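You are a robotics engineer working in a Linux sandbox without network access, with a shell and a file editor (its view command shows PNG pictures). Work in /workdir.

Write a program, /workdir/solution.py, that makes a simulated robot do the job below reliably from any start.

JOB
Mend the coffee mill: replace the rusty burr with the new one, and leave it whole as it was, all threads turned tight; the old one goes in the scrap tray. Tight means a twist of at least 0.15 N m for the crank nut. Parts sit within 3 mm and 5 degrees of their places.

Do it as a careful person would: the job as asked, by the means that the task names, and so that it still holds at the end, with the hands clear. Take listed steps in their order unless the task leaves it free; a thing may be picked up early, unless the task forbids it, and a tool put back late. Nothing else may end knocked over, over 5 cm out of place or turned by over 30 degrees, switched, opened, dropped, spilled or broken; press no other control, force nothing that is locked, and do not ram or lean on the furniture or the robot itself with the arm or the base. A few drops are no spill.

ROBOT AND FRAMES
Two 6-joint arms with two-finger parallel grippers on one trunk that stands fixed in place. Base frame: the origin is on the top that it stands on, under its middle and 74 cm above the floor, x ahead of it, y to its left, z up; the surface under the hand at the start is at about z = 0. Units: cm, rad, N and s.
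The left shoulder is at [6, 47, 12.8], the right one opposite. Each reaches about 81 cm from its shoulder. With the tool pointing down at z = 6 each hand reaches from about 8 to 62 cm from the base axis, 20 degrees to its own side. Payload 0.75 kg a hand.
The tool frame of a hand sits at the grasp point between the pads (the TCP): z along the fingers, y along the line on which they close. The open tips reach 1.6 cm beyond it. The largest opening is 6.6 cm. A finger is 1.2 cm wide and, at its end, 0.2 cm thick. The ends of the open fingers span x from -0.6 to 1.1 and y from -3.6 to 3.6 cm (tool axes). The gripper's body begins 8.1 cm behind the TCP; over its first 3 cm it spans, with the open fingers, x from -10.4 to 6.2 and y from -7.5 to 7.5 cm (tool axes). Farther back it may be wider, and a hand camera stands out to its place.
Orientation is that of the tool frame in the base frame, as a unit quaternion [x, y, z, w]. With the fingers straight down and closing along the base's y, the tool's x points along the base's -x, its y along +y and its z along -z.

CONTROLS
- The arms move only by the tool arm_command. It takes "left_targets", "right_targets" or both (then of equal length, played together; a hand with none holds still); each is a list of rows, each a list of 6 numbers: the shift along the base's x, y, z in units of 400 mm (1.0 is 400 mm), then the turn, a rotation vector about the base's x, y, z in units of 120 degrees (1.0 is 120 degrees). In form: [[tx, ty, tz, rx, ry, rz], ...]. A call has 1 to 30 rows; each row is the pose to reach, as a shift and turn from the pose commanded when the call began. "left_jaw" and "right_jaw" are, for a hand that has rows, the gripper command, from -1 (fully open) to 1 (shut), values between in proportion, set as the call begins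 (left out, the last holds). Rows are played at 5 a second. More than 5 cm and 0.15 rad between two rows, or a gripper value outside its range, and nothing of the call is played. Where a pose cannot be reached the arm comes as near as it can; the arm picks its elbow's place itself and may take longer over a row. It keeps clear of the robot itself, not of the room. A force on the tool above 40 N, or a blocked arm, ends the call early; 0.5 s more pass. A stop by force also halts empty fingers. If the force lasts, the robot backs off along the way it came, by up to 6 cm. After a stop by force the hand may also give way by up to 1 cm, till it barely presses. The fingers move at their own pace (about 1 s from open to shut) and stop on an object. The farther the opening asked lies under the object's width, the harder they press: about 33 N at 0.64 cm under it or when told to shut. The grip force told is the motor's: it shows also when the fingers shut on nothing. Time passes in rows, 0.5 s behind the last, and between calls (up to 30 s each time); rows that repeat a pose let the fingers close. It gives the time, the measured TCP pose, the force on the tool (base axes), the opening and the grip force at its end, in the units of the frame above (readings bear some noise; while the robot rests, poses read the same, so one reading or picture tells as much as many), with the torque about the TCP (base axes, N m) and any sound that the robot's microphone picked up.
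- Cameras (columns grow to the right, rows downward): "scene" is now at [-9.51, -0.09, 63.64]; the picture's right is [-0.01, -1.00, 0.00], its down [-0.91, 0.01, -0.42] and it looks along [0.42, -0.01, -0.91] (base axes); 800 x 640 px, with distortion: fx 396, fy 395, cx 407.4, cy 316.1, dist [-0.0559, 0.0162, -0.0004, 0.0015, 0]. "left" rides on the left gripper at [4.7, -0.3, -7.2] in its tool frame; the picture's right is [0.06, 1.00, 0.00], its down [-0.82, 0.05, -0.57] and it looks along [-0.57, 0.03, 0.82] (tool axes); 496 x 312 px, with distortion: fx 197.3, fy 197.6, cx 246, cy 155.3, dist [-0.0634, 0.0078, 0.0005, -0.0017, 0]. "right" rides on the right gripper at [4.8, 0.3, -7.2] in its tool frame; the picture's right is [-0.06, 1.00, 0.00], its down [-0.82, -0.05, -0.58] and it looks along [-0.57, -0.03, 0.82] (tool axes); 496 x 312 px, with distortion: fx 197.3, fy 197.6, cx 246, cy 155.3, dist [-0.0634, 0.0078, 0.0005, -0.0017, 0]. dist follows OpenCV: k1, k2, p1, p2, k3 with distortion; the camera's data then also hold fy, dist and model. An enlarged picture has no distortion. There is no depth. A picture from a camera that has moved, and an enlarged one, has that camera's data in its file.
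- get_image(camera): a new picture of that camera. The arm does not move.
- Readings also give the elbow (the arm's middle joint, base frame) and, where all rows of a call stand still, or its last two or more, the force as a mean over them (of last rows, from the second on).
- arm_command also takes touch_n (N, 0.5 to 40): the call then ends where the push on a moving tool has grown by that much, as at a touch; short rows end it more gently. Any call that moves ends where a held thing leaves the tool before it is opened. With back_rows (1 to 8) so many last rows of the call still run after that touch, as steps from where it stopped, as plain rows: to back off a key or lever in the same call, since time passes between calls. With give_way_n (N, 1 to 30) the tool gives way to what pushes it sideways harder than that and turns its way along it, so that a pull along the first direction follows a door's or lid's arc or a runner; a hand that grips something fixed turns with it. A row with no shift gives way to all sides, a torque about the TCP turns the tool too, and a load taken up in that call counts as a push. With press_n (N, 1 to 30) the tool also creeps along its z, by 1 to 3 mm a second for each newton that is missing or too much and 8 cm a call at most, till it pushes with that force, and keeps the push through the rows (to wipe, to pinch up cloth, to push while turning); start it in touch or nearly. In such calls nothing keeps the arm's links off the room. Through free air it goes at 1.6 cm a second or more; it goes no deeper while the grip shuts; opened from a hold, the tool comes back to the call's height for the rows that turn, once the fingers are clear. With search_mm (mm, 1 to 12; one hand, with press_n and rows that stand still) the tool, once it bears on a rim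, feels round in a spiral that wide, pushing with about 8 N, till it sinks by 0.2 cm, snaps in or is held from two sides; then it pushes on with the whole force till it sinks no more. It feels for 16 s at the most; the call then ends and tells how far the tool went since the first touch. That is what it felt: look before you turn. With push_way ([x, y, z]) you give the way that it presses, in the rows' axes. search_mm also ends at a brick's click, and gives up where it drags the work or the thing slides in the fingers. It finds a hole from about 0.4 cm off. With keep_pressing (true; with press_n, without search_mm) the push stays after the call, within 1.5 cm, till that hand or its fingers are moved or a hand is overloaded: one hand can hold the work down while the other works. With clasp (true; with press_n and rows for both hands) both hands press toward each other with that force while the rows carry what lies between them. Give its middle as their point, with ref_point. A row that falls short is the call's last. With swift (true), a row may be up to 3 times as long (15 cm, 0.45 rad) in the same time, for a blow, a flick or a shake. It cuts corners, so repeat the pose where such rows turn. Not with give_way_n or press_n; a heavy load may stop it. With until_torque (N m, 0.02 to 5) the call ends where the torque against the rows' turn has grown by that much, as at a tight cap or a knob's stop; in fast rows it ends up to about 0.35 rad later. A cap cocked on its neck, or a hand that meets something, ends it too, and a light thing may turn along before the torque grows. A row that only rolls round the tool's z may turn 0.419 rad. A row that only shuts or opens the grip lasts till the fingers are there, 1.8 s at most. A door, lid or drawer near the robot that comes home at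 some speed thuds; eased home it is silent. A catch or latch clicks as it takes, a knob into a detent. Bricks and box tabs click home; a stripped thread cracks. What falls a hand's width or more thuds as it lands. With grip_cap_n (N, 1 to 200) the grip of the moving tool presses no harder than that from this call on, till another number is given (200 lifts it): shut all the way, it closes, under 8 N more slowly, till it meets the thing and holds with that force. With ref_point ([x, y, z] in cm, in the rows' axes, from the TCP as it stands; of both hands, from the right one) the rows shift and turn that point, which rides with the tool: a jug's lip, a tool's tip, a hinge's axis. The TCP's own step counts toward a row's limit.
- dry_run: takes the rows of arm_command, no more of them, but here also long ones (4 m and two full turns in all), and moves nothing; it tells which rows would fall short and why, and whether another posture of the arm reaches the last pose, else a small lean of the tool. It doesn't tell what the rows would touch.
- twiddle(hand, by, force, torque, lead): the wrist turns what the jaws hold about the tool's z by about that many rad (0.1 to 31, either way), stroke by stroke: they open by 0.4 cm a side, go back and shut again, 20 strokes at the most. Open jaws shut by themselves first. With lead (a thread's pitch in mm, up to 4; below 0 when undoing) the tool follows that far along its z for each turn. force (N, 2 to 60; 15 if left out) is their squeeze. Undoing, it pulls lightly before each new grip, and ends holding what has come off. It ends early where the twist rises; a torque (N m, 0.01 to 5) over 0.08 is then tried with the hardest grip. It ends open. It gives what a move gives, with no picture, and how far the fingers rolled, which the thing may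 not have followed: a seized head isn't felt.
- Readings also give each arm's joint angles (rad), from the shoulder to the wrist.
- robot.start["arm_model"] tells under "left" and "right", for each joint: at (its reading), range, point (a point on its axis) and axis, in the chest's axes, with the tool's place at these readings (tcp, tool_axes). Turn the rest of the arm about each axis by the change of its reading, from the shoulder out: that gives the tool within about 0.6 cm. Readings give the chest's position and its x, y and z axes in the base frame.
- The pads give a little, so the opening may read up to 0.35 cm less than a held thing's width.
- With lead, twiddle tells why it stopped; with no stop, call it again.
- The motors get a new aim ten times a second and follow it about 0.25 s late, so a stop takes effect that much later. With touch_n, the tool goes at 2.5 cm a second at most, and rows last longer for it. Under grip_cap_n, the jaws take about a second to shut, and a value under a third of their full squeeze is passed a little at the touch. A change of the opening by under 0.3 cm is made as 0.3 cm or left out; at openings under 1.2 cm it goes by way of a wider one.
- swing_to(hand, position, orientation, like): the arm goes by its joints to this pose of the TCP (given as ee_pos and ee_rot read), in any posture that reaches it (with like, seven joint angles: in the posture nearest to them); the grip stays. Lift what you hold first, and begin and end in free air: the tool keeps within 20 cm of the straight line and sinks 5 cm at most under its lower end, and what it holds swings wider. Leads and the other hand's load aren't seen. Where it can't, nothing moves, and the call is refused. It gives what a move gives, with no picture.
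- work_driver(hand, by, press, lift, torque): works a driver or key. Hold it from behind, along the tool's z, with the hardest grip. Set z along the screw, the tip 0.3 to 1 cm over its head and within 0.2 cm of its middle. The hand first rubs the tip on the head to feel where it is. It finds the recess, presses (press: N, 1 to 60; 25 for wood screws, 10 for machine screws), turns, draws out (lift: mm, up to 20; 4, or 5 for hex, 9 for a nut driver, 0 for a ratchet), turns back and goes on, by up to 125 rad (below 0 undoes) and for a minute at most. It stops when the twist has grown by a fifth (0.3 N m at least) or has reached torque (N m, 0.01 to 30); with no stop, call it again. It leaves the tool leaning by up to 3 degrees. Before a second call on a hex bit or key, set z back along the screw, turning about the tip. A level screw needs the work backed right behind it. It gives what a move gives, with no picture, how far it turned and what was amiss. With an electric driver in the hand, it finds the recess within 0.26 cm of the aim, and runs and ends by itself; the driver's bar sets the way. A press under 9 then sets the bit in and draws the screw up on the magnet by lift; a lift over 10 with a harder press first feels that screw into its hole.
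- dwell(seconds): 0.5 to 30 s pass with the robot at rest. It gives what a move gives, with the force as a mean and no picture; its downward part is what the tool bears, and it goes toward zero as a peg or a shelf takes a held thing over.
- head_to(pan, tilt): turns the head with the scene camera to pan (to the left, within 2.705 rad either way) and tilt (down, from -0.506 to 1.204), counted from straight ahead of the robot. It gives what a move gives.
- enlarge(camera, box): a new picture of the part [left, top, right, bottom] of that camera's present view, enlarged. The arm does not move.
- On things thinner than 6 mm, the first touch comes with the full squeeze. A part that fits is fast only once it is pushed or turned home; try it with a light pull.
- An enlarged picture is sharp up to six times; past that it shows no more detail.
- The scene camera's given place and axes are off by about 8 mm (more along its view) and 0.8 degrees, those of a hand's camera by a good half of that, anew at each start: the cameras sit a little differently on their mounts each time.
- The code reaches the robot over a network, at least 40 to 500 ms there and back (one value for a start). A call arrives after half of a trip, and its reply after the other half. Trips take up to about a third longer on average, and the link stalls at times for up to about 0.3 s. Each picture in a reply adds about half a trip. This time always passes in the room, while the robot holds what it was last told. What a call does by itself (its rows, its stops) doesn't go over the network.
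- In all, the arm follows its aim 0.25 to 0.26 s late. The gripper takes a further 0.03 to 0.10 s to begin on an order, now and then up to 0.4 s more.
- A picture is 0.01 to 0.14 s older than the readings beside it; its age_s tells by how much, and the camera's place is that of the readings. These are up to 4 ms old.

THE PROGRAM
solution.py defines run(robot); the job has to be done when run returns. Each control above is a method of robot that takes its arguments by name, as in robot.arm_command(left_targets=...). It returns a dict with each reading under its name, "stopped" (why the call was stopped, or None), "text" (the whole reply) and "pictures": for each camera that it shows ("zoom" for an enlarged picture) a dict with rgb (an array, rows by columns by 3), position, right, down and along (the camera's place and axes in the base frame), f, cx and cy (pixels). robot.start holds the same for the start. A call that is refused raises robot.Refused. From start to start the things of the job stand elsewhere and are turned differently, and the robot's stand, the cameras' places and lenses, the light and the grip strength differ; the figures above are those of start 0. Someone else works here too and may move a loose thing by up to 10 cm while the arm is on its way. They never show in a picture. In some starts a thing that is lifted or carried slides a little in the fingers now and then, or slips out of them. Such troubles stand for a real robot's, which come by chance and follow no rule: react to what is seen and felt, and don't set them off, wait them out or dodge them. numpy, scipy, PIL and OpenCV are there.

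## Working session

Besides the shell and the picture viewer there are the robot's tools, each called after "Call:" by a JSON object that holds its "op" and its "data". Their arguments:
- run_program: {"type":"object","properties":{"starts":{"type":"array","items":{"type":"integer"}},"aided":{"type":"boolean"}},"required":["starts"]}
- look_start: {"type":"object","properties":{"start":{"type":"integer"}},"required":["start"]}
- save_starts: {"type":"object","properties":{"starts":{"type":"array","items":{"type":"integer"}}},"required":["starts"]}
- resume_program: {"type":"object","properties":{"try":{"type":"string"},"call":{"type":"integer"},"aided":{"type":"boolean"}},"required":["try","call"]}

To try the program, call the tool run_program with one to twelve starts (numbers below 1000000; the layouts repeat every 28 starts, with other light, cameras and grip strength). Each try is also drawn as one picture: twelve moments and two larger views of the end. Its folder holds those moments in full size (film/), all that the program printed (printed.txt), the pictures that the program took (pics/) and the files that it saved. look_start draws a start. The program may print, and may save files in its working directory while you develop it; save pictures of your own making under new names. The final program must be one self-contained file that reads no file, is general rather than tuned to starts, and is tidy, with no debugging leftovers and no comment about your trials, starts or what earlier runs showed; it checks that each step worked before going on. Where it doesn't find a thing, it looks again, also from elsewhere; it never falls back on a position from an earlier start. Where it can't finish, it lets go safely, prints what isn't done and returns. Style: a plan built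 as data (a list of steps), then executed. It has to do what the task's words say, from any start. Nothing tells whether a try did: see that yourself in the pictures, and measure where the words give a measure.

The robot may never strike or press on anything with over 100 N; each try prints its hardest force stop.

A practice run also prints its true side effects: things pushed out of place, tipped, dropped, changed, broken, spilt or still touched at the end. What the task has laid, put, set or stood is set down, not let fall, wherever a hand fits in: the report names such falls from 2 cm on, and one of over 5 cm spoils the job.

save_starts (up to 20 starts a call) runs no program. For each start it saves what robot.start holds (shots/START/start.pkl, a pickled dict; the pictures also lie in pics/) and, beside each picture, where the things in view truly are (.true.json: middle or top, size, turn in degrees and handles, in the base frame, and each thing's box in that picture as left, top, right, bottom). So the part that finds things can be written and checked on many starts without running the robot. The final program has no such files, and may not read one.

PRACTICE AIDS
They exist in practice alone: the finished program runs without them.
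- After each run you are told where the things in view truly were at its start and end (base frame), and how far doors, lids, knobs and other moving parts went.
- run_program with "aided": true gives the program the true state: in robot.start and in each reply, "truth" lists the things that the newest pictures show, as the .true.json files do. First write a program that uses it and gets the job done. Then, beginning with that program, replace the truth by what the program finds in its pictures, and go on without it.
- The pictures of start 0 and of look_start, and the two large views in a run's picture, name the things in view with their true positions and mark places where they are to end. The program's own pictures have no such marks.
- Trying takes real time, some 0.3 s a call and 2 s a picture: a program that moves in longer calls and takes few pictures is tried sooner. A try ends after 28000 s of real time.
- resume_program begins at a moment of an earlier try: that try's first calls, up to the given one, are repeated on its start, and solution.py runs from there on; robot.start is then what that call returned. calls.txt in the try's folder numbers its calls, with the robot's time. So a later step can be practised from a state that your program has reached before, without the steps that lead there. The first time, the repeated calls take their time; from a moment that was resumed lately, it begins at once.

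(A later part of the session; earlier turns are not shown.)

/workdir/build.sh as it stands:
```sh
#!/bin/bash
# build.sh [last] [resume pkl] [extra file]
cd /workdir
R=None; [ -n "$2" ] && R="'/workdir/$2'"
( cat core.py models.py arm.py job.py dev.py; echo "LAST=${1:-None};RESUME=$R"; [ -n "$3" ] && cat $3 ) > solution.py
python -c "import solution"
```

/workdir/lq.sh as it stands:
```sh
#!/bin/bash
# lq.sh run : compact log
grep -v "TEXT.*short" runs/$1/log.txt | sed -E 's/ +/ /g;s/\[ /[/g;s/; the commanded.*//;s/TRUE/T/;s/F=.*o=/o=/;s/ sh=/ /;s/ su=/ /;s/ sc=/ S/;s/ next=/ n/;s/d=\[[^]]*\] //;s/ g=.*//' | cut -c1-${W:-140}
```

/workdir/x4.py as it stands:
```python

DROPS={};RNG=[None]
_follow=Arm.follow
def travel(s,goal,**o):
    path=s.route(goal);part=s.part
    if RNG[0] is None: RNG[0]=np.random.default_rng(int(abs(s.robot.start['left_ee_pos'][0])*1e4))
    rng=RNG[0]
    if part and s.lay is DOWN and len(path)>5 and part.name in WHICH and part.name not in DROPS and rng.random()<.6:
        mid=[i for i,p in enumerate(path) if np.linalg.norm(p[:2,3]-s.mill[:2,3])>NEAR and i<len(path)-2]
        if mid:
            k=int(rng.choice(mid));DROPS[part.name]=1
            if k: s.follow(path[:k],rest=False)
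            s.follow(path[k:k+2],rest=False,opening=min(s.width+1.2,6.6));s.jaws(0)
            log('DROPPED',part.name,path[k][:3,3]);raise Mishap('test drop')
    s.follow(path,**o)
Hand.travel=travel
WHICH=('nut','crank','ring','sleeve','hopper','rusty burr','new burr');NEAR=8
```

```bash
cd /workdir && cat core.py; cat t40.py t43.py t44.py; tail -3 solution.py
```

```text
import copy
from collections import namedtuple
from itertools import product

import cv2
import numpy as np
from scipy.ndimage import distance_transform_edt, gaussian_filter1d
from scipy.spatial.transform import Rotation

# ---------------------------------------------------------------- geometry


def rigid(shift=(0, 0, 0), turn=(0, 0, 0)):
    """A 4x4 pose from a shift and a rotation vector."""
    pose = np.eye(4)
    pose[:3, :3] = cv2.Rodrigues(np.array(turn, float))[0]
    pose[:3, 3] = shift
    return pose


def inv(pose):
    return np.linalg.inv(pose)


def carry(pose, points):
    return np.asarray(points, float) @ pose[:3, :3].T + pose[:3, 3]


def turn_of(pose):
    return Rotation.from_matrix(pose[:3, :3]).as_rotvec()


def unit(v):
    return v / (np.linalg.norm(v, axis=-1, keepdims=True) + 1e-12)


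def wrap(angle, period=2 * np.pi):
    return (angle + period / 2) % period - period / 2


def placed(point, yaw=0.0):
    return rigid(point, (0, 0, yaw))


def yaw_of(pose):
    return np.arctan2(pose[1, 0], pose[0, 0])


def tilt_of(pose):
    return np.arccos(min(abs(pose[2, 2]), 1))


def raised(pose, height):
    return rigid((0, 0, height)) @ pose


def nudged(pose, x, pivot):
    """The pose, shifted by x[:3] and turned by x[3:] about a height on its axis, in its own frame."""
    return pose @ rigid(np.add((0, 0, pivot), x[:3]), x[3:]) @ rigid((0, 0, -pivot))


def gap(a, b):
    """The shift and the turn that take pose b to pose a."""
    return np.r_[a[:3, 3] - b[:3, 3], turn_of(a @ inv(b))]


def moved(pose, step):
    out = rigid(turn=step[3:]) @ pose
    out[:3, 3] = pose[:3, 3] + step[:3]
    return out


def ramp(x, low, high):
    """0 at low, 1 at high, straight between."""
    return np.clip((x - low) / (high - low), 0, 1)


# ---------------------------------------------------------------- pictures


class Shot:
    """A picture without distortion, and the camera pose that came with it."""

    def __init__(self, pic, top=None):
        rgb = np.ascontiguousarray(pic["rgb"])
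        self.f, self.centre = pic["f"], np.array([pic["cx"], pic["cy"]])
        if "dist" in pic:
            lens = np.array([[self.f, 0, pic["cx"]], [0, pic["fy"], pic["cy"]], [0, 0, 1]])
            ideal = lens.copy()
            ideal[1, 1] = self.f
            rgb = cv2.undistort(rgb, lens, np.array(pic["dist"], float), None, ideal)
        self.rgb = rgb.astype(np.float32)
        self.size = np.array(rgb.shape[1::-1])
        self.pose = np.eye(4)
        axes = np.column_stack([pic["right"], pic["down"], pic["along"]])
        self.pose[:3, :3] = Rotation.from_matrix(axes).as_matrix()
        self.pose[:3, 3] = pic["position"]
        self.top = self._top_colour(np.float32([150, 165, 142]) if top is None else top)
        self.rgb /= self.top
        self.clear = np.ones(rgb.shape[:2], np.uint8)

    def _top_colour(self, usual):
        """The colour of the lit work top: the commonest pale green, used as white."""
        px = cv2.blur(self.rgb, (3, 3))[::4, ::4].reshape(-1, 3) + 1
        green = np.log(px[:, 1] ** 2 / (px[:, 0] * px[:, 2]))
        warm = np.log(px[:, 0] / px[:, 2])
        px = px[(green > 0.1) & (green < 0.45) & (np.abs(warm) < 0.35) & (px[:, 1] > 60)]
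        if len(px) < 300:
            return usual
        return np.median(px[px[:, 1] >= np.median(px[:, 1])], axis=0)

    def coarser(self, f):
        """The same picture with this focal length, if that makes it smaller."""
        other, scale = copy.copy(self), min(f / self.f, 1)
        other.rgb, other.clear = (cv2.resize(a, None, fx=scale, fy=scale, interpolation=cv2.INTER_AREA) for a in (self.rgb, self.clear))
        other.f, other.centre, other.size = self.f * scale, (self.centre + 0.5) * scale - 0.5, np.array(other.clear.shape[::-1])
        return other

    def project(self, points):
        """Pixels of points given in the camera's frame."""
        return points[..., :2] / np.maximum(points[..., 2:], 0.1) * self.f + self.centre

    def box_round(self, points, margin):
        """The part of the picture that shows these points and so many cm round them."""
        uv, room = self.project(points), margin * self.f / np.maximum(points[:, 2:], 3)
        low, high = np.clip([(uv - room).min(axis=0), (uv + room).max(axis=0)], 0, self.size)
        half = self.size / 2 * max(*((high - low) / self.size), 0.2)
        middle = np.clip((low + high) / 2, half, self.size - half)
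        return np.r_[middle - half, middle + half].round().tolist()

    def cover(self, points):
        """Marks what lies behind the hull of these points as hidden."""
        hull = cv2.convexHull(np.int32(np.round(self.project(points))))
        cv2.fillConvexPoly(self.clear, hull, 0)
        cv2.polylines(self.clear, [hull], True, 0, 7)

    def within(self, uv):
        inside = np.all((uv >= 2) & (uv <= self.size - 3), axis=-1)
        at = np.clip(np.round(uv), 0, self.size - 1).astype(int)
        return inside & (self.clear[at[..., 1], at[..., 0]] > 0)

    def colours(self, uv):
        count = uv.size // 2
        rows = np.resize(np.float32(uv), (count // 512 + 1, 512, 2))
        found = cv2.remap(self.rgb, rows, None, cv2.INTER_LINEAR, borderMode=cv2.BORDER_REPLICATE)
        return found.reshape(-1, 3)[:count].reshape(uv.shape[:-1] + (3,))


def light(c):
    return c.mean(axis=-1)


def warmth(c):
    """Above 0 for brass, wood and rust, below 0 for the mill's teal."""
    return np.log((c[..., 0] + 0.04) / (c[..., 2] + 0.04))


def redness(c):
    return np.log((c[..., 0] + 0.04) / (c[..., 1] + 0.04))


def greenness(c):
    """About 0 for the work top, below 0 for grey things."""
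    return np.log((c[..., 1] + 0.04) ** 2 / ((c[..., 0] + 0.04) * (c[..., 2] + 0.04)))


def is_top(c):
    return ramp(light(c), 0.3, 0.45) * ramp(np.abs(warmth(c)), 0.25, 0.15)


def is_teal(c):
    return ramp(warmth(c), -0.1, -0.25) * ramp(light(c), 0.85, 0.7)


def is_brass(c):
    return ramp(warmth(c), 0.35, 0.7)


def is_red(c):
    return ramp(redness(c), 0.6, 0.9)


def is_rust(c):
    return ramp(redness(c), 0.12, 0.25) - is_red(c)


def is_steel(c):
    return ramp(greenness(c), -0.05, -0.15) * ramp(np.abs(warmth(c)), 0.35, 0.2) * ramp(light(c), 0.25, 0.4)


def is_dark(c):
    return ramp(light(c), 0.55, 0.4)


def is_iron(c):
    return ramp(light(c), 0.85, 0.6) * ramp(greenness(c), -0.03, -0.1) * ramp(np.abs(warmth(c)), 0.35, 0.2)


# Each kind of edge weighs a step from the colour inside it to the colour outside.
EDGE_KINDS = {
    "any": lambda a, b: 1.0,
    "dark": lambda a, b: is_dark(a) * ramp(light(b) - light(a), 0.03, 0.12),
    "teal": lambda a, b: is_top(b) * ramp(light(b) - light(a), 0.03, 0.12) * ramp(warmth(a) - warmth(b), 0.0, -0.15),
    "brass": lambda a, b: ramp(warmth(a), 0.05, 0.3) * ramp(warmth(b), 0.25, 0.1),
    "warm": lambda a, b: np.maximum(ramp(warmth(a) - warmth(b), 0.05, 0.2), is_red(b) - is_red(a)),
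}


class Curve:
    """Samples of an edge in the camera's frame; its inside lies to the right of its run."""

    def __init__(self, kind, points, runs, seen=True, weight=1.0, swell=0.0):
        self.kind, self.points, self.runs, self.weight, self.swell = kind, points, runs, weight, swell
        self.seen, self.round = np.broadcast_to(seen, len(points)), False

    def weighed(self, weight):
        self.weight *= weight
        return self

    def thinned(self, step):
        return Curve(self.kind, self.points[::step], self.runs[::step], self.seen[::step], self.weight, self.swell)

    def pixels(self, shot):
        uv = shot.project(self.points)
        run = unit(shot.project(self.points + 0.01 * self.runs) - uv)
        normal = np.column_stack([run[:, 1], -run[:, 0]])
        return uv + normal * (self.swell * shot.f / self.points[:, 2:]), normal


def line(kind, pose, a, b, count, **options):
    a, b = carry(pose, [a, b])
    share = (np.arange(count)[:, None] + 0.5) / count
    return Curve(kind, a + share * (b - a), np.tile(unit(b - a), (count, 1)), **options)


def edge_scores(shot, curve, reach):
    """For each sample, how much like the curve's edge each step along its normal looks."""
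    uv, normal = curve.pixels(shot)
    steps = np.arange(-reach - 3, reach + 3.01, 0.5)
    along = uv[:, None] + steps[:, None] * normal[:, None]
    side = np.column_stack([-normal[:, 1], normal[:, 0]])[:, None]
    strip = sum(shot.colours(along + k * side) for k in (-1, 0, 1)) / 3
    slope = np.linalg.norm(gaussian_filter1d(strip, 1.4, axis=1, order=1), axis=-1) * 2
    strip = gaussian_filter1d(strip, 1.0, axis=1)
    fits = EDGE_KINDS[curve.kind](strip[:, :-10], strip[:, 10:]) * shot.within(along[:, 5:-5])
    return uv, normal, steps[5:-5], slope[:, 5:-5], fits * curve.seen[:, None]


def find_edges(shot, curve, reach):
    """The best edge near each sample: its pixel, its normal and a weight from 0 to 1."""
    uv, normal, steps, slope, fits = edge_scores(shot, curve, reach)
    peak = np.zeros(slope.shape, bool)
    peak[:, 1:-1] = (slope[:, 1:-1] > slope[:, :-2]) & (slope[:, 1:-1] >= slope[:, 2:])
    worth = peak * fits * ramp(slope, 0.012, 0.05)
    best = np.argmax(worth * np.sqrt(slope) * np.exp(-0.7 * (steps / reach) ** 2), axis=1)
    best, row = np.clip(best, 1, len(steps) - 2), np.arange(len(uv))
    a, b, c = slope[row, best - 1], slope[row, best], slope[row, best + 1]
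    offset = steps[best] + 0.25 * np.clip((a - c) / (a - 2 * b + c - 1e-9), -1, 1)
    return uv + offset[:, None] * normal, normal, worth[row, best]


class Fit:
    """Fits model(x) -> [(shot, curve), ...] to the edges in the pictures, x about 0 +- spread."""

    def __init__(self, model, spread, start=None, reaches=(8, 5, 3, 2, 2), noise=0.7):
        spread = np.array(spread, float)
        x = np.zeros(len(spread)) if start is None else np.array(start, float)
        for reach in reaches:
            pairs = model(x)
            found = [find_edges(shot, curve, reach) for shot, curve in pairs]
            target, normal, worth = (np.concatenate(part) for part in zip(*found))
            trust = np.concatenate([np.full(len(c.points), c.weight) for _, c in pairs])

            def misses(y):
                uv = np.concatenate([c.pixels(s)[0] for s, c in model(y)])
                return np.sum((uv - target) * normal, axis=1)

            miss = misses(x)
            slopes = np.column_stack([(misses(x + 1e-4 * e) - miss) / 1e-4 for e in np.eye(len(x))])
            step = np.zeros(len(x))
            for scale in np.geomspace(reach, max(0.5, reach / 5), 8):
                w = worth * trust / (1 + ((miss + slopes @ step) / scale) ** 2) ** 2 / noise ** 2
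                info = slopes.T @ (w[:, None] * slopes) + np.diag(spread ** -2)
                step = np.linalg.solve(info, -slopes.T @ (w * miss) - x / spread ** 2)
            x = x + step
        self.x, self.info, self.error = x, info, np.sqrt(np.diag(np.linalg.inv(info)))
        self.pairs, self.miss, self.worth, self.target = model(x), misses(x), worth, target
        seen = np.concatenate([c.seen & s.within(c.pixels(s)[0]) for s, c in self.pairs])
        self.hits = seen * worth * np.exp(-0.5 * (self.miss / 0.8) ** 2)
        self.support = float(np.sum(self.hits * trust))
        self.share = self.support / max(np.sum(seen * trust), 1e-9)


def grid(*spans):
    """Every combination of steps along the axes; each span is (reach, step)."""
    axes = [np.arange(-round(reach / step), round(reach / step) + 1) * step for reach, step in spans]
    return np.stack(np.meshgrid(*axes, indexing="ij"), axis=-1).reshape(-1, len(spans))


def shift_scores(shot, curves, shifts, width=1.5):
    """For each shift in the camera's frame, the share of the curves that it lays on edges."""
    total, count = np.zeros(len(shifts)), 1e-9
    for curve in curves:
        if curve.seen.any():
            uv, normal = curve.pixels(shot)
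            swell = (uv - shot.project(curve.points))[curve.seen, None]
            uv = shot.project(curve.points[curve.seen, None] + shifts) + swell
            across = width * normal[curve.seen, None]
            a, b, c, d = (shot.colours(uv + k) for k in (-across, across, across[..., ::-1] * (1, -1), across[..., ::-1] * (-1, 1)))
            step = np.linalg.norm(a - b, axis=-1) - np.linalg.norm(c - d, axis=-1)
            total += curve.weight * np.sum(EDGE_KINDS[curve.kind](a, b) * np.sqrt(ramp(step, 0.02, 0.25)) * shot.within(uv), axis=0)
            count += curve.weight * len(uv)
    return total / count


def circle(kind, pose, radius, z, count, side=0, centred=True, **options):
    """A circle about the pose's z; side 1 keeps the half that faces the camera, -1 the other."""
    a = np.arange(count) * 2 * np.pi / count
    out = np.column_stack([np.cos(a), np.sin(a), np.zeros(count)]) @ pose[:3, :3].T
    points = carry(pose, [0, 0, z]) + out * np.reshape(radius, (-1, 1))
    facing = -np.sum(out * unit(points), axis=1)
    curve = Curve(kind, points, np.cross(out, pose[:3, 2]), side * facing >= 0, **options)
    curve.round = centred
    return curve


def flanks(kind, pose, low, high, count, **options):
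    """The two straight outlines of a cone about the pose's z; low and high are (z, radius)."""
    eye = inv(pose)[:3, 3]
    level = low[1] + (high[1] - low[1]) * (eye[2] - low[0]) / (high[0] - low[0])
    middle, half = np.arctan2(eye[1], eye[0]), np.arccos(np.clip(level / (np.hypot(*eye[:2]) + 1e-9), -1, 1))
    a, b, c, d = ((r * np.cos(t), r * np.sin(t), z) for t in (middle - half, middle + half) for z, r in (low, high))
    options["seen"] = 0.5 < half < 2.6
    return [line(kind, pose, a, b, count, **options), line(kind, pose, d, c, count, **options)]
import sys,types,pickle,io
src=open('/workdir/sol.py').read()
G={'__name__':'solution'};exec(src,G);globals().update({k:v for k,v in G.items() if k!='__name__'})
class Fake:
    class Refused(Exception): pass
    def dry_run(s,**k): return {'text':''}
def loadjob(f):
    fk=Fake();u=pickle.Unpickler(open(f,'rb'));u.persistent_load=lambda k:fk if k=='robot' else G[k]
    r=u.load();fk.start=r[4];return r[0]
def put(h,goal):
    for read,a,_ in h.trace(h.route(goal)+[goal]*3): pass
    h.read,h.angles=read,a;h.aim=read
if __name__=='__main__':
    import glob
    job=loadjob(sorted(glob.glob('runs/032_start42/s1[0].pkl'))[0]);h=job.hands[1]
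    G['dbg']=lambda *a:None
    for yaw in (42,):
      tool=placed((36.1,-3.3,4.7),np.radians(yaw))@rigid(turn=(0,-.85,0))@DOWN
      put(h,tool);print(h.angles,gap(h.pose,tool))
      for t in TURNS:
        goal=placed((25,-20,6),t)@rigid(turn=(0,.6,0))@DOWN
        A=np.array([a for _,a,_ in h.trace(h.route(goal))]);print(np.degrees(t),A[:,4].min().round(2),A[:,4].argmin(),len(A),A[-1])
from lib import *
ims=[]
def show(run,i,crop=None):
    p=load(run,i);c=[c for c in p['calls'] if c['kind']=='loose'][0];s=shot_of(p,c)
    im=draw(s,k=1);im[s.clear==0]=im[s.clear==0]//2
    if crop:
        uv=s.project(c['fit'][:3,3]);im=cv2.resize(cv2.getRectSubPix(im,(crop*496//312,crop),tuple(map(float,uv))),(496,312),interpolation=cv2.INTER_CUBIC)
    ims.append(im)
show('034_start51',46);show('034_start51',58);show('034_start51',59,130);show('034_start53',39);show('034_start54',44);show('034_start56',51)
save(ims,3,w=480)
from t40 import *
import glob,collections
G['dbg']=lambda *a:None
job=loadjob('runs/034_start56/s3.pkl');h=job.hands[1];rng=np.random.default_rng(0)
put(h,upright((24,-25,20)))
for name in ('nut','crank','ring','sleeve','hopper','new burr'):
    part=job.parts[name];job.stack=[job.parts[n] for n in ('rusty burr','hopper','sleeve','ring','crank') if n!=name]
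    for fall in [None]+part.falls:
        C=collections.Counter()
        for k in range(14):
            rest=np.eye(4) if fall is None else rigid(turn=(np.radians(fall[0]),0,0))@rigid(turn=(0,np.radians(fall[1]),0))
            P=placed((0,0,0),rng.uniform(0,6.28))@rest;H=carry(P,part.hull);P=rigid(-np.r_[H.mean(0)[:2],H[:,2].min()])@P;H=carry(P,part.hull)
            side=rng.choice([0,-1]);R=placed((0,0,0),side*np.pi/2)
            P=h.mill@R@rigid((6.65-H[:,0].min()+rng.uniform(0,2.5),rng.uniform(-7,7),0))@P
            part.place,part.fall=P,fall
            o=job.choose(h,part,(righting_grips(part) if fall else top_grips(h,part,P))+shifting_grips(part))
            C['none' if o is None else 'shift' if o.cost>=5.5 and any(np.allclose(o.tool,s.tool) for s in shifting_grips(part)) else 'direct']+=1
        print(name,fall and fall[:2],dict(C));part.place=part.fall=None
        Pk(open(f's{i+1}.pkl','wb')).dump((job,i+1,D.n,D.calls,spy.start))
    except Exception: log(traceback.format_exc())
LAST=16;RESUME=None
```

```bash
cd /workdir && ./build.sh 16 "" x4.py && cp solution.py sol.py
```

```text
(no output)
```

Call:
{"op": "run_program", "data": {"starts": [51,52,53,54,55,56], "aided": true}}

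```text
start 51: the program ran to its end; ended at 1424 s after 816 calls; force stops 0; side effects: burr hopper was dropped, not set down; burr new was dropped, not set down; burr setter was dropped, not set down; burr crank was dropped, not set down; picture: runs/035_start51/film.png
truly, at the start (base frame, cm): coffee mill middle [14.5, -5.0, 8.6], turned 90.0 degrees; new burr middle [26.3, -37.0, 1.9], turned 141.0 degrees; bean hopper middle [14.5, -5.0, 10.1], turned 90.0 degrees; setting ring middle [14.5, -5.0, 14.0], turned 90.0 degrees; mill crank middle [14.5, -2.8, 16.0], turned 90.0 degrees; crank nut middle [14.5, -5.0, 16.7], turned 90.0 degrees; rusty burr middle [14.5, -5.0, 8.8], turned 90.0 degrees; scrap tray top [15.4, 29.7, 0.4], turned 66.0 degrees; scrap tray middle [15.4, 29.7, 1.3], turned 66.0 degrees; spares tray middle [28.0, -39.1, 0.8], turned 120.0 degrees
truly, at the end (base frame, cm): coffee mill middle [14.6, -5.2, 8.6], turned 88.0 degrees; new burr middle [14.6, -5.1, 8.8], turned 58.0 degrees; bean hopper middle [14.6, -5.1, 10.1], turned 89.0 degrees; setting ring middle [14.6, -5.2, 14.0], turned -153.0 degrees; mill crank middle [14.6, -3.0, 16.0], turned 91.0 degrees; crank nut middle [14.6, -5.2, 16.7], turned 117.0 degrees; rusty burr middle [15.0, 29.9, 1.9], turned 90.0 degrees; scrap tray top [15.4, 29.7, 0.4], turned 66.0 degrees; spares tray middle [28.0, -39.1, 0.8], turned 120.0 degrees; scrap tray middle [15.4, 29.7, 1.3], turned 66.0 degrees
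mishap: test drop
mishap: test drop
mishap: stopped in row 6 (right hand): the held thing left the tool; the commanded pose is now the measured one
mishap: test drop
mishap: test drop
mishap: test drop
mishap: test drop

start 52: the program ran to its end; ended at 3885 s after 1536 calls; force stops 0; side effects: burr hopper was dropped, not set down; burr crank was dropped, not set down; burr setter was dropped, not set down; burr worn was dropped, not set down; picture: runs/035_start52/film.png
truly, at the start (base frame, cm): coffee mill middle [14.5, -5.0, 8.6], turned 90.0 degrees; new burr middle [24.9, -35.8, 1.9], turned -132.0 degrees; bean hopper middle [14.5, -5.0, 10.1], turned 90.0 degrees; setting ring middle [14.5, -5.0, 14.0], turned 90.0 degrees; mill crank middle [14.5, -2.8, 16.0], turned 90.0 degrees; crank nut middle [14.5, -5.0, 16.7], turned 90.0 degrees; rusty burr middle [14.5, -5.0, 8.8], turned 90.0 degrees; scrap tray top [16.6, 23.4, 0.4], turned 104.0 degrees; spares tray middle [27.3, -34.6, 0.8], turned 91.0 degrees; scrap tray middle [16.6, 23.4, 1.3], turned 104.0 degrees
truly, at the end (base frame, cm): coffee mill middle [14.4, -5.5, 8.6], turned 89.0 degrees; new burr middle [14.4, -5.5, 8.8], turned -121.0 degrees; bean hopper middle [14.5, -5.4, 10.1], turned -151.0 degrees; setting ring middle [14.5, -5.4, 14.0], turned 89.0 degrees; mill crank middle [27.9, -7.7, 1.2], turned -158.0 degrees; crank nut middle [14.4, -19.9, 0.9], turned -23.0 degrees; rusty burr middle [16.8, 23.7, 1.9], turned 90.0 degrees; scrap tray top [16.6, 23.4, 0.4], turned 104.0 degrees; spares tray middle [27.3, -34.6, 0.8], turned 91.0 degrees; scrap tray middle [16.6, 23.4, 1.3], turned 104.0 degrees
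mishap: test drop
mishap: stopped in row 5 (right hand): the held thing left the tool; the commanded pose is now the measured one
mishap: stopped in row 6 (right hand): the held thing left the tool; the commanded pose is now the measured one
mishap: test drop
mishap: test drop
mishap: stopped in row 5 (right hand): the held thing left the tool; the commanded pose is now the measured one
mishap: test drop
mishap: the mill is not where it was
mishap: test drop
mishap: test drop
mishap: the crank does not come to sit well in the fingers
mishap: the crank does not come to sit well in the fingers
mishap: the crank does not come to sit well in the fingers
mishap: the crank does not come to sit well in the fingers
mishap: the crank does not come to sit well in the fingers
mishap: stopped in row 3 (right hand): the held thing left the tool; the commanded pose is now the measured one

start 53: the program ran to its end; ended at 1064 s after 751 calls; force stops 0; side effects: burr nut was dropped, not set down; burr setter was dropped, not set down; burr crank was dropped, not set down; picture: runs/035_start53/film.png
truly, at the start (base frame, cm): coffee mill middle [14.5, -5.0, 8.6], turned 90.0 degrees; new burr middle [18.4, -32.6, 1.9], turned -175.0 degrees; bean hopper middle [14.5, -5.0, 10.1], turned 90.0 degrees; setting ring middle [14.5, -5.0, 14.0], turned 90.0 degrees; mill crank middle [14.5, -2.8, 16.0], turned 90.0 degrees; crank nut middle [14.5, -5.0, 16.7], turned 90.0 degrees; rusty burr middle [14.5, -5.0, 8.8], turned 90.0 degrees; scrap tray top [17.9, 27.6, 0.4], turned 69.0 degrees; scrap tray middle [17.9, 27.6, 1.3], turned 69.0 degrees; spares tray middle [22.5, -32.2, 0.8], turned 88.0 degrees
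truly, at the end (base frame, cm): coffee mill middle [14.5, -5.0, 8.6], turned 90.0 degrees; new burr middle [18.4, -32.7, 1.9], turned -174.0 degrees; bean hopper middle [14.5, -5.1, 10.1], turned 90.0 degrees; spacer sleeve middle [14.5, -5.1, 12.6], turned 90.0 degrees; setting ring middle [12.5, -11.0, 7.8], turned 90.0 degrees; mill crank middle [17.1, -19.1, 1.5], turned 21.0 degrees; crank nut middle [28.1, -10.2, 0.9], turned 111.0 degrees; rusty burr middle [14.5, -5.0, 8.8], turned 90.0 degrees; scrap tray top [17.9, 27.6, 0.4], turned 69.0 degrees; spares tray middle [22.5, -32.4, 0.8], turned 88.0 degrees; scrap tray middle [17.9, 27.6, 1.3], turned 69.0 degrees
mishap: test drop
mishap: the nut is out of reach
mishap: the nut is not to be seen
mishap: the right hand falls short
mishap: the right hand falls short
mishap: there is no room for the nut
mishap: test drop
mishap: test drop
mishap: the ring is not to be seen
mishap: the ring is not to be seen
mishap: the ring is not to be seen
mishap: the ring is not to be seen
mishap: the ring is not to be seen
mishap: the ring is not to be seen

start 54: the program ran to its end; ended at 1104 s after 573 calls; force stops 0; side effects: burr hopper was dropped, not set down; burr crank was dropped, not set down; burr nut was dropped, not set down; burr worn was dropped, not set down; burr new was dropped, not set down; picture: runs/035_start54/film.png
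truly, at the start (base frame, cm): coffee mill middle [19.5, 0.0, 8.6], turned 90.0 degrees; new burr middle [24.1, -33.4, 1.9], turned 78.0 degrees; bean hopper middle [19.5, 0.0, 10.1], turned 90.0 degrees; setting ring middle [19.5, 0.0, 14.0], turned 90.0 degrees; mill crank middle [19.5, 2.2, 16.0], turned 90.0 degrees; crank nut middle [19.5, 0.0, 16.7], turned 90.0 degrees; rusty burr middle [19.5, 0.0, 8.8], turned 90.0 degrees; scrap tray top [31.6, 33.6, 0.4], turned 63.0 degrees; scrap tray middle [31.6, 33.6, 1.3], turned 63.0 degrees; spares tray middle [22.4, -30.2, 0.8], turned 82.0 degrees
truly, at the end (base frame, cm): coffee mill middle [19.5, 0.0, 8.6], turned 90.0 degrees; new burr middle [19.5, 0.1, 8.8], turned 90.0 degrees; bean hopper middle [19.5, 0.0, 10.1], turned 91.0 degrees; setting ring middle [19.5, 0.0, 14.0], turned 88.0 degrees; mill crank middle [19.5, 2.2, 16.0], turned 89.0 degrees; crank nut middle [19.5, 0.0, 16.7], turned 19.0 degrees; rusty burr middle [31.2, 33.1, 1.9], turned -157.0 degrees; scrap tray top [31.7, 33.8, 0.4], turned 64.0 degrees; spares tray middle [22.4, -30.2, 0.8], turned 82.0 degrees; scrap tray middle [31.7, 33.8, 1.3], turned 64.0 degrees
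mishap: test drop
mishap: test drop
mishap: test drop
mishap: test drop
mishap: test drop

start 55: the program ran to its end; ended at 1132 s after 635 calls; force stops 0; side effects: burr nut was dropped, not set down; burr setter was dropped, not set down; burr worn was dropped, not set down; burr hopper was dropped, not set down; picture: runs/035_start55/film.png
truly, at the start (base frame, cm): coffee mill middle [19.5, 0.0, 8.6], turned 90.0 degrees; new burr middle [35.2, -42.1, 1.5], turned -63.0 degrees; bean hopper middle [19.5, 0.0, 10.1], turned 90.0 degrees; setting ring middle [19.5, 0.0, 14.0], turned 90.0 degrees; mill crank middle [19.5, 2.2, 16.0], turned 90.0 degrees; crank nut middle [19.5, 0.0, 16.7], turned 90.0 degrees; rusty burr middle [19.5, 0.0, 8.8], turned 90.0 degrees; scrap tray top [20.4, 31.5, 0.4], turned 94.0 degrees; scrap tray middle [20.4, 31.5, 1.3], turned 94.0 degrees; spares tray middle [26.7, -30.7, 0.8], turned 94.0 degrees
truly, at the end (base frame, cm): coffee mill middle [19.5, 0.0, 8.6], turned 90.0 degrees; new burr middle [19.5, 0.0, 8.8], turned -60.0 degrees; bean hopper middle [19.5, -0.1, 10.1], turned 92.0 degrees; setting ring middle [19.5, 0.0, 14.0], turned 87.0 degrees; mill crank middle [19.5, 2.2, 16.0], turned 89.0 degrees; crank nut middle [19.5, 0.0, 16.7], turned 80.0 degrees; rusty burr middle [19.6, 31.1, 1.9], turned 22.0 degrees; scrap tray top [20.4, 31.5, 0.4], turned 94.0 degrees; scrap tray middle [20.4, 31.5, 1.3], turned 94.0 degrees; spares tray middle [26.7, -30.7, 0.8], turned 94.0 degrees
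mishap: test drop
mishap: test drop
mishap: test drop
mishap: stopped in row 12 (right hand): the held thing left the tool; the commanded pose is now the measured one
mishap: test drop

start 56: the program ran to its end; ended at 1327 s after 645 calls; force stops 0; side effects: burr nut was dropped, not set down; burr crank was dropped, not set down; burr hopper was dropped, not set down; picture: runs/035_start56/film.png
truly, at the start (base frame, cm): coffee mill middle [14.5, -5.0, 8.6], turned 90.0 degrees; new burr middle [22.8, -38.3, 1.9], turned 80.0 degrees; bean hopper middle [14.5, -5.0, 10.1], turned 90.0 degrees; setting ring middle [14.5, -5.0, 14.0], turned 90.0 degrees; mill crank middle [14.5, -2.8, 16.0], turned 90.0 degrees; crank nut middle [14.5, -5.0, 16.7], turned 90.0 degrees; rusty burr middle [14.5, -5.0, 8.8], turned 90.0 degrees; scrap tray top [25.3, 27.7, 0.4], turned 75.0 degrees; scrap tray middle [25.3, 27.7, 1.3], turned 75.0 degrees; spares tray middle [25.5, -38.5, 0.8], turned 99.0 degrees
truly, at the end (base frame, cm): coffee mill middle [14.5, -5.0, 8.6], turned 90.0 degrees; new burr middle [14.5, -5.0, 8.8], turned 90.0 degrees; bean hopper middle [14.5, -5.0, 10.1], turned 89.0 degrees; setting ring middle [14.5, -4.9, 14.0], turned 89.0 degrees; mill crank middle [14.4, -2.8, 16.0], turned 92.0 degrees; crank nut middle [14.5, -5.0, 16.7], turned -88.0 degrees; rusty burr middle [24.8, 27.3, 1.9], turned 89.0 degrees; scrap tray top [25.3, 27.7, 0.4], turned 75.0 degrees; scrap tray middle [25.3, 27.7, 1.3], turned 75.0 degrees; spares tray middle [25.5, -38.5, 0.8], turned 99.0 degrees
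mishap: test drop
mishap: the fingers missed the nut
mishap: test drop
mishap: test drop
mishap: test drop
mishap: test drop
```

```bash
cd /workdir && ./lq.sh 035_start52 | grep -n "STEP\|MISHAP\|DROPPED" 
```

```text
1:STEP 0 survey new burr call=2 t=2 pics=0
14:STEP 1 unscrew nut call=25 t=65 pics=11
75:STEP 2 park nut call=106 t=264 pics=23
86:STEP 3 park crank call=124 t=298 pics=29
96:STEP 4 park ring call=141 t=334 pics=34
104:DROPPED ring [27.59 -10.42 17.89]
105: MISHAP test drop
119:STEP 5 park sleeve call=182 t=413 pics=45
129:STEP 6 park hopper call=198 t=445 pics=50
134: MISHAP stopped in row 5 (right hand): the held thing left the tool
140: MISHAP stopped in row 6 (right hand): the held thing left the tool
149:DROPPED hopper [22.52 -12.82 24.11]
150: MISHAP test drop
183:STEP 7 scrap rusty burr call=307 t=680 pics=72
192:DROPPED rusty burr [27.82 -0.02 21.06]
193: MISHAP test drop
209:STEP 8 install new burr call=350 t=767 pics=85
215: MISHAP stopped in row 5 (right hand): the held thing left the tool
231:DROPPED new burr [24.85 -35.79 14.7 ]
232: MISHAP test drop
259:STEP 9 install hopper call=428 t=925 pics=109
271: MISHAP the mill is not where it was
294:STEP 10 install sleeve call=481 t=1032 pics=125
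302:DROPPED sleeve [9.31 -19.76 21. ]
303: MISHAP test drop
336:STEP 11 install ring call=547 t=1157 pics=141
354:STEP 12 install crank call=575 t=1211 pics=148
364:DROPPED crank [21.79 -19.51 18.17]
365: MISHAP test drop
450: MISHAP the crank does not come to sit well in the fingers
532: MISHAP the crank does not come to sit well in the fingers
608: MISHAP the crank does not come to sit well in the fingers
688: MISHAP the crank does not come to sit well in the fingers
765: MISHAP the crank does not come to sit well in the fingers
843: MISHAP stopped in row 3 (right hand): the held thing left the tool
```

```bash
cd /workdir && ./lq.sh 035_start53 | grep -n "STEP\|MISHAP\|DROPPED" 
```

```text
1:STEP 0 survey new burr call=2 t=2 pics=0
14:STEP 1 unscrew nut call=25 t=50 pics=11
75:STEP 2 park nut call=88 t=176 pics=23
84:DROPPED nut [25.15 -9.06 20.93]
85: MISHAP test drop
91: MISHAP the nut is out of reach
106: MISHAP the nut is not to be seen
115: MISHAP the right hand falls short
122: MISHAP the right hand falls short
132: MISHAP there is no room for the nut
164:STEP 3 park crank call=387 t=482 pics=69
172:DROPPED crank [15.22 -18.7 20.88]
173: MISHAP test drop
187:STEP 4 park ring call=427 t=556 pics=80
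195:DROPPED ring [12.16 -13.03 20.62]
196: MISHAP test drop
230: MISHAP the ring is not to be seen
264: MISHAP the ring is not to be seen
298: MISHAP the ring is not to be seen
332: MISHAP the ring is not to be seen
366: MISHAP the ring is not to be seen
400: MISHAP the ring is not to be seen
```

```bash
cd /workdir && ./lq.sh 035_start52 | sed -n 354,455p; ./lq.sh 035_start52 | sed -n 835,900p
```

```text
STEP 12 install crank call=575 t=1211 pics=148
 choose right [20.2 -19.6 1.85] [-0.11 0. ] 0 0.0 0.0
 p149 r loose crank r5 0.72 S1.06 up [21.99 -19.19 -0.14] y-174 T [22.6, -22.0, 1.5] y-85 t3 z-0.2
 choose right [21.95 -19.33 1.85] [-106.13 0. ] 0 0.0 0.0
 p150 r loose crank r5 0.58 S0.98 up [22. -19.1 0.09] y-174 T [22.6, -22.0, 1.5] y-85 t3 z-0.2
 choose right [21.96 -19.25 1.94] [-106.39 0. ] 0 0.0 0.0
 at r c585 t=1234 p=[21.92 -19.34 1.76] err=[-0.04 -0.09 -0.18 -0.07 0.12 -0.11] o=4.0
 shut r c586 t=1236 p=[21.91 -19.32 1.77] yaw=-106 o=2.16
 p151 held crank 0.58 66 [0.09 0. 1.94] [-1.4 0.1 -110.4] T [22.5, -22.2, 4.3] y-85 t3 z2.6
 TEXT 590 heard: thud
DROPPED crank [21.79 -19.51 18.17]
 MISHAP test drop
 scene mill [13.85 -4.91 0. ] -1.22
 new [(27.0, -18.0, 0.0668), (30.0, -23.0, 0.021)]
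 p154 s loose crank r5 0.66 S1.00 n0.55 (20, 180) [26.91 -17.61 1.75] y31 T [29.7, -19.7, 1.0] y-60 t160 z-1.8
 choose right [28.76 -20.39 3.85] [67.5 0. ] 0 0.0 0.0
 p155 r loose crank r6 0.54 S0.97 n0.54 (20, 180) [27.71 -16.98 1.57] y33 T [29.7, -19.7, 1.0] y-60 t160 z-1.8
 choose right [27.99 -17.39 1.85] [-56.79 0. ] 0.1 0.1 0.1
 p156 r loose crank r5 0.55 S0.94 n0.83 (20, 180) [27.79 -16.97 1.43] y30 T [29.7, -19.7, 1.0] y-60 t160 z-1.8
 anew [0.06 -0.01 -0. ]
 at r c609 t=1306 p=[28.11 -17.47 1.79] err=[0.05 -0.06 -0.06 0.1 -0.14 0.05] o=4.0
 shut r c610 t=1308 p=[28.13 -17.49 1.79] yaw=-57 o=2.35
 choose right [27.34 -9.14 2.69] [-90. 48.13] 15.47 15.47 15.13
 down r c617 t=1320 p=[27.47 -9.12 2.39] err=[0.13 0.02 -0.3 0.01 -0.31 0.23] o=2.35
 choose right [27.21 -8.42 3.85] [67.43 0. ] 0 0.0 0.0
 p158 r loose crank r6 0.61 S1.00 n0.64 (20, 180) [25.76 -8.48 1.47] y13 T [26.8, -11.7, 1.0] y-75 t160 z-1.8
 choose right [26.91 -13.08 1.89] [90. 0.] 6.11 6.11 6.11
 p159 r loose crank r5 0.52 S0.86 n0.57 (20, 180) [25.69 -8.64 1.64] y15 T [26.8, -11.7, 1.0] y-75 t160 z-1.8
 anew [0.06 -0.13 0. ]
 at r c627 t=1358 p=[27. -13.28 1.85] err=[0.03 -0.07 -0.04 -0.15 0.12 0.07] o=3.81
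 shut r c628 t=1359 p=[27.02 -13.26 1.87] yaw=90 o=2.08
 choose right [21.35 -18.82 2.09] [45. 0.] 15.37 15.37 15.37
 down r c634 t=1370 p=[21.48 -18.81 1.91] err=[0.13 0.02 -0.18 -0.04 -0.09 -0.21] o=2.08
 choose right [23.94 -14.6 3.85] [35.8 0. ] 0 0.0 0.0
 p161 r loose crank r6 0.56 S0.94 n0.45 (20, 180) [23.9 -14.54 1.51] y-29 T [23.0, -17.3, 1.0] y-118 t160 z-1.8
 choose right [23.93 -14.44 1.8 ] [60.64 0. ] 0.11 0.11 0.11
 p162 r loose crank r5 0.50 S0.86 n0.57 (20, 180) [23.89 -14.53 1.44] y-29 T [23.0, -17.3, 1.0] y-118 t160 z-1.8
 anew [-0.01 0. -0. ]
 at r c644 t=1402 p=[24. -14.41 1.87] err=[0.08 0.02 0.07 -0.05 -0.07 -0.04] o=4.0
 shut r c645 t=1403 p=[24.02 -14.38 1.88] yaw=61 o=2.35
 choose right [30.39 -12.66 2.69] [0. 48.13] 14.69 14.69 14.69
 down r c651 t=1417 p=[30.51 -12.75 2.43] err=[0.12 -0.09 -0.26 -0.13 -0.2 0.23] o=2.35
 choose right [30.38 -12.44 3.85] [-22.43 0. ] 0 0.0 0.0
 p164 r loose crank r6 0.34 S0.61 n0.58 (20, 180) [30.79 -10.45 2.23] y-89 T [28.3, -11.3, 1.0] y179 t160 z-1.8
 p165 r loose crank r16 0.44 S0.78 n0.77 (20, 180) [30.4 -10.08 1.79] y-83 T [28.3, -11.3, 1.0] y179 t160 z-1.8
 choose right [27.05 -10.37 3.85] [67.5 0. ] 0 0.0 0.0
 p166 r loose crank r6 0.64 S0.99 n0.54 (20, 180) [30.31 -10.47 1.51] y-88 T [28.3, -11.3, 1.0] y179 t160 z-1.8
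 choose right [30.41 -10.48 1.8 ] [1.92 0. ] 0.0 0.0 0.0
 p167 r loose crank r5 0.55 S0.90 n0.55 (20, 180) [30.22 -10.53 1.82] y-89 T [28.3, -11.3, 1.0] y179 t160 z-1.8
 anew [-0.1 -0.04 0. ]
 at r c666 t=1482 p=[30.37 -10.46 1.77] err=[0.05 0.07 -0.03 0.12 0.13 -0.06] o=4.0
 shut r c667 t=1484 p=[30.4 -10.49 1.76] yaw=2 o=2.32
 choose right [24.79 -18.12 2.68] [-0. 48.13] 14.56 14.56 14.56
 down r c673 t=1496 p=[24.73 -18.26 2.34] err=[-0.06 -0.14 -0.34 -0.14 -0.05 0.26] o=2.32
 choose right [24.78 -18.02 3.85] [-22.42 0. ] 0 0.0 0.0
 p169 r loose crank r6 0.57 S0.99 n0.64 (20, 180) [24.7 -16.5 1.46] y-89 T [22.5, -17.0, 1.0] y-177 t160 z-1.8
 choose right [24.8 -16.48 1.74] [1.37 0. ] 0.0 0.0 0.0
 p170 r loose crank r5 0.55 S0.95 n0.62 (20, 180) [24.68 -16.48 1.44] y-88 T [22.5, -17.0, 1.0] y-177 t160 z-1.8
 anew [-0.02 0.01 -0. ]
 at r c684 t=1530 p=[24.83 -16.4 1.81] err=[0.05 0.08 0.07 0.39 -0.29 0.04] o=4.0
 shut r c685 t=1532 p=[24.82 -16.41 1.81] yaw=1 o=2.32
 choose right [31.19 -10.97 2.68] [-0. 48.13] 15.04 15.04 15.04
 down r c691 t=1543 p=[31.16 -11.07 2.39] err=[-0.04 -0.11 -0.29 -0.27 -0.04 0.2 ] o=2.32
 choose right [31.18 -10.83 3.85] [-22.58 0. ] 0 0.0 0.0
 p172 r loose crank r6 0.58 S0.93 n0.68 (20, 180) [30.98 -9.23 1.52] y-85 T [28.9, -9.9, 0.9] y-175 t160 z-1.7
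 choose right [31.07 -9.22 1.81] [5.09 0. ] 0.01 0.01 0.01
 p173 r loose crank r5 0.64 S1.06 n0.61 (20, 180) [30.99 -9.14 1.52] y-86 T [28.9, -9.9, 0.9] y-175 t160 z-1.7
 anew [0.02 0.11 -0. ]
 at r c702 t=1578 p=[31.12 -9.07 1.74] err=[0.03 0.04 -0.08 0.01 0.04 -0.01] o=4.0
 shut r c703 t=1580 p=[31.15 -9.08 1.75] yaw=5 o=2.35
 choose right [24.77 -18.09 2.69] [-0. 48.13] 14.56 14.56 14.56
 down r c709 t=1591 p=[24.64 -18.17 2.47] err=[-0.13 -0.08 -0.21 -0.23 -0. -0.34] o=2.35
 choose right [24.78 -18.02 3.85] [-22.48 0. ] 0 0.0 0.0
 p175 r loose crank r6 0.43 S0.80 n0.59 (20, 180) [19.31 -16.1 1.93] y90 T [22.3, -16.6, 0.9] y-180 t161 z-1.7
 choose right [22.8 -15.98 3.85] [67.5 0. ] 0 0.0 0.0
 p176 r loose crank r6 0.64 S0.96 n0.44 (20, 180) [24.46 -15.99 1.52] y-88 T [22.3, -16.6, 0.9] y-180 t161 z-1.7
 choose right [21.09 -16.25 3.85] [-67.5 0. ] 2 2.0 2.0
 p177 r loose crank r6 0.68 S1.03 n0.46 (20, 180) [24.49 -15.92 1.53] y-87 T [22.3, -16.6, 0.9] y-180 t161 z-1.7
 choose right [24.59 -15.94 1.81] [2.75 0. ] 0.0 0.0 0.0
 p178 r loose crank r5 0.61 S1.01 n0.45 (20, 180) [24.48 -15.98 1.58] y-88 T [22.3, -16.6, 0.9] y-180 t161 z-1.7
 anew [-0.01 -0.04 0. ]
 at r c726 t=1657 p=[24.52 -15.9 1.83] err=[-0.06 0.08 0.01 0.06 -0.05 0.07] o=4.0
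 shut r c727 t=1659 p=[24.52 -15.93 1.82] yaw=3 o=2.35
 choose right [31.08 -10.96 2.69] [-0. 48.13] 15.04 15.04 15.04
 down r c733 t=1670 p=[31.12 -10.96 2.36] err=[0.04 -0. -0.33 0.08 -0.42 -0.12] o=2.32
 choose right [31.17 -10.83 3.85] [-22.59 0. ] 0 0.0 0.0
 p180 r loose crank r6 0.39 S0.63 n0.61 (20, 180) [31.41 -8.38 2.24] y-84 T [29.0, -9.5, 1.0] y-179 t160 z-1.8
 p181 r loose crank r16 0.59 S0.99 n0.74 (20, 180) [31.08 -8.69 1.57] y-86 T [29.0, -9.5, 1.0] y-179 t160 z-1.8
 choose right [27.71 -8.79 3.85] [67.5 0. ] 0 0.0 0.0
 p182 r loose crank r6 0.59 S0.94 n0.53 (20, 180) [31.05 -8.6 1.54] y-86 T [29.0, -9.5, 1.0] y-179 t160 z-1.8
 choose right [31.14 -8.62 1.82] [4. 0.] 0.01 0.01 0.01
 p183 r loose crank r5 0.40 S0.75 n0.62 (20, 180) [25.58 -9.04 1.98] y97 T [29.0, -9.5, 1.0] y-179 t160 z-1.8
 at r c751 t=1730 p=[31.1 -8.7 1.84] err=[-0.04 -0.09 0.02 -0.03 0.08 -0.04] o=4.0
 shut r c752 t=1732 p=[31.14 -8.7 1.87] yaw=4 o=2.32
 choose right [24.69 -18.24 2.68] [0. 48.13] 14.56 14.56 14.56
 down r c758 t=1744 p=[24.79 -18.23 2.49] err=[0.11 0.01 -0.19 0.01 -0.36 0.13] o=2.32
 MISHAP the crank does not come to sit well in the fingers
 scene mill [13.85 -4.91 0. ] -1.21
 choose right [24.78 -18. 3.85] [-22.44 0. ] 0 0.0 0.0
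 p186 r loose crank r6 0.55 S0.94 n0.63 (20, 180) [24.49 -16.11 1.52] y-80 T [22.4, -17.1, 0.9] y-171 t161 z-1.7
 choose right [24.59 -16.1 1.8 ] [10.03 0. ] 0.02 0.02 0.02
 p187 r loose crank r5 0.55 S0.93 n0.63 (20, 180) [24.36 -16.09 1.86] y-81 T [22.4, -17.1, 0.9] y-171 t161 z-1.7
 choose right [21.14 -16.59 3.85] [-67.5 0. ] 2 2.0 2.0
 p324 r loose crank r6 0.57 S0.91 n0.48 (20, 180) [24.46 -16.09 1.48] y-85 T [22.3, -17.0, 0.9] y-179 t160 z-1.7
 choose right [24.55 -16.1 1.77] [4.85 0. ] 0.01 0.01 0.01
 p325 r loose crank r5 0.49 S0.83 n0.51 (20, 180) [24.39 -16.2 1.82] y-88 T [22.3, -17.0, 0.9] y-179 t160 z-1.7
 anew [-0.07 -0.09 0. ]
 at r c1524 t=3862 p=[24.48 -16.3 1.69] err=[-0.01 -0.11 -0.08 -0.25 0.01 -0.09] o=4.0
 shut r c1525 t=3864 p=[24.52 -16.27 1.74] yaw=5 o=2.32
 choose right [31.12 -10.98 2.68] [-0. 48.13] 14.74 14.74 14.74
 MISHAP stopped in row 3 (right hand): the held thing left the tool
GAVE UP
 scene mill [13.85 -4.95 0. ] -1.09
END call=1536 t=3884 pics=327 [0.59 0.26 0.24 -1.7 -0.34 -0.47] [-0.54 0.27 -0.02 3.91 0.44 2.79]
```

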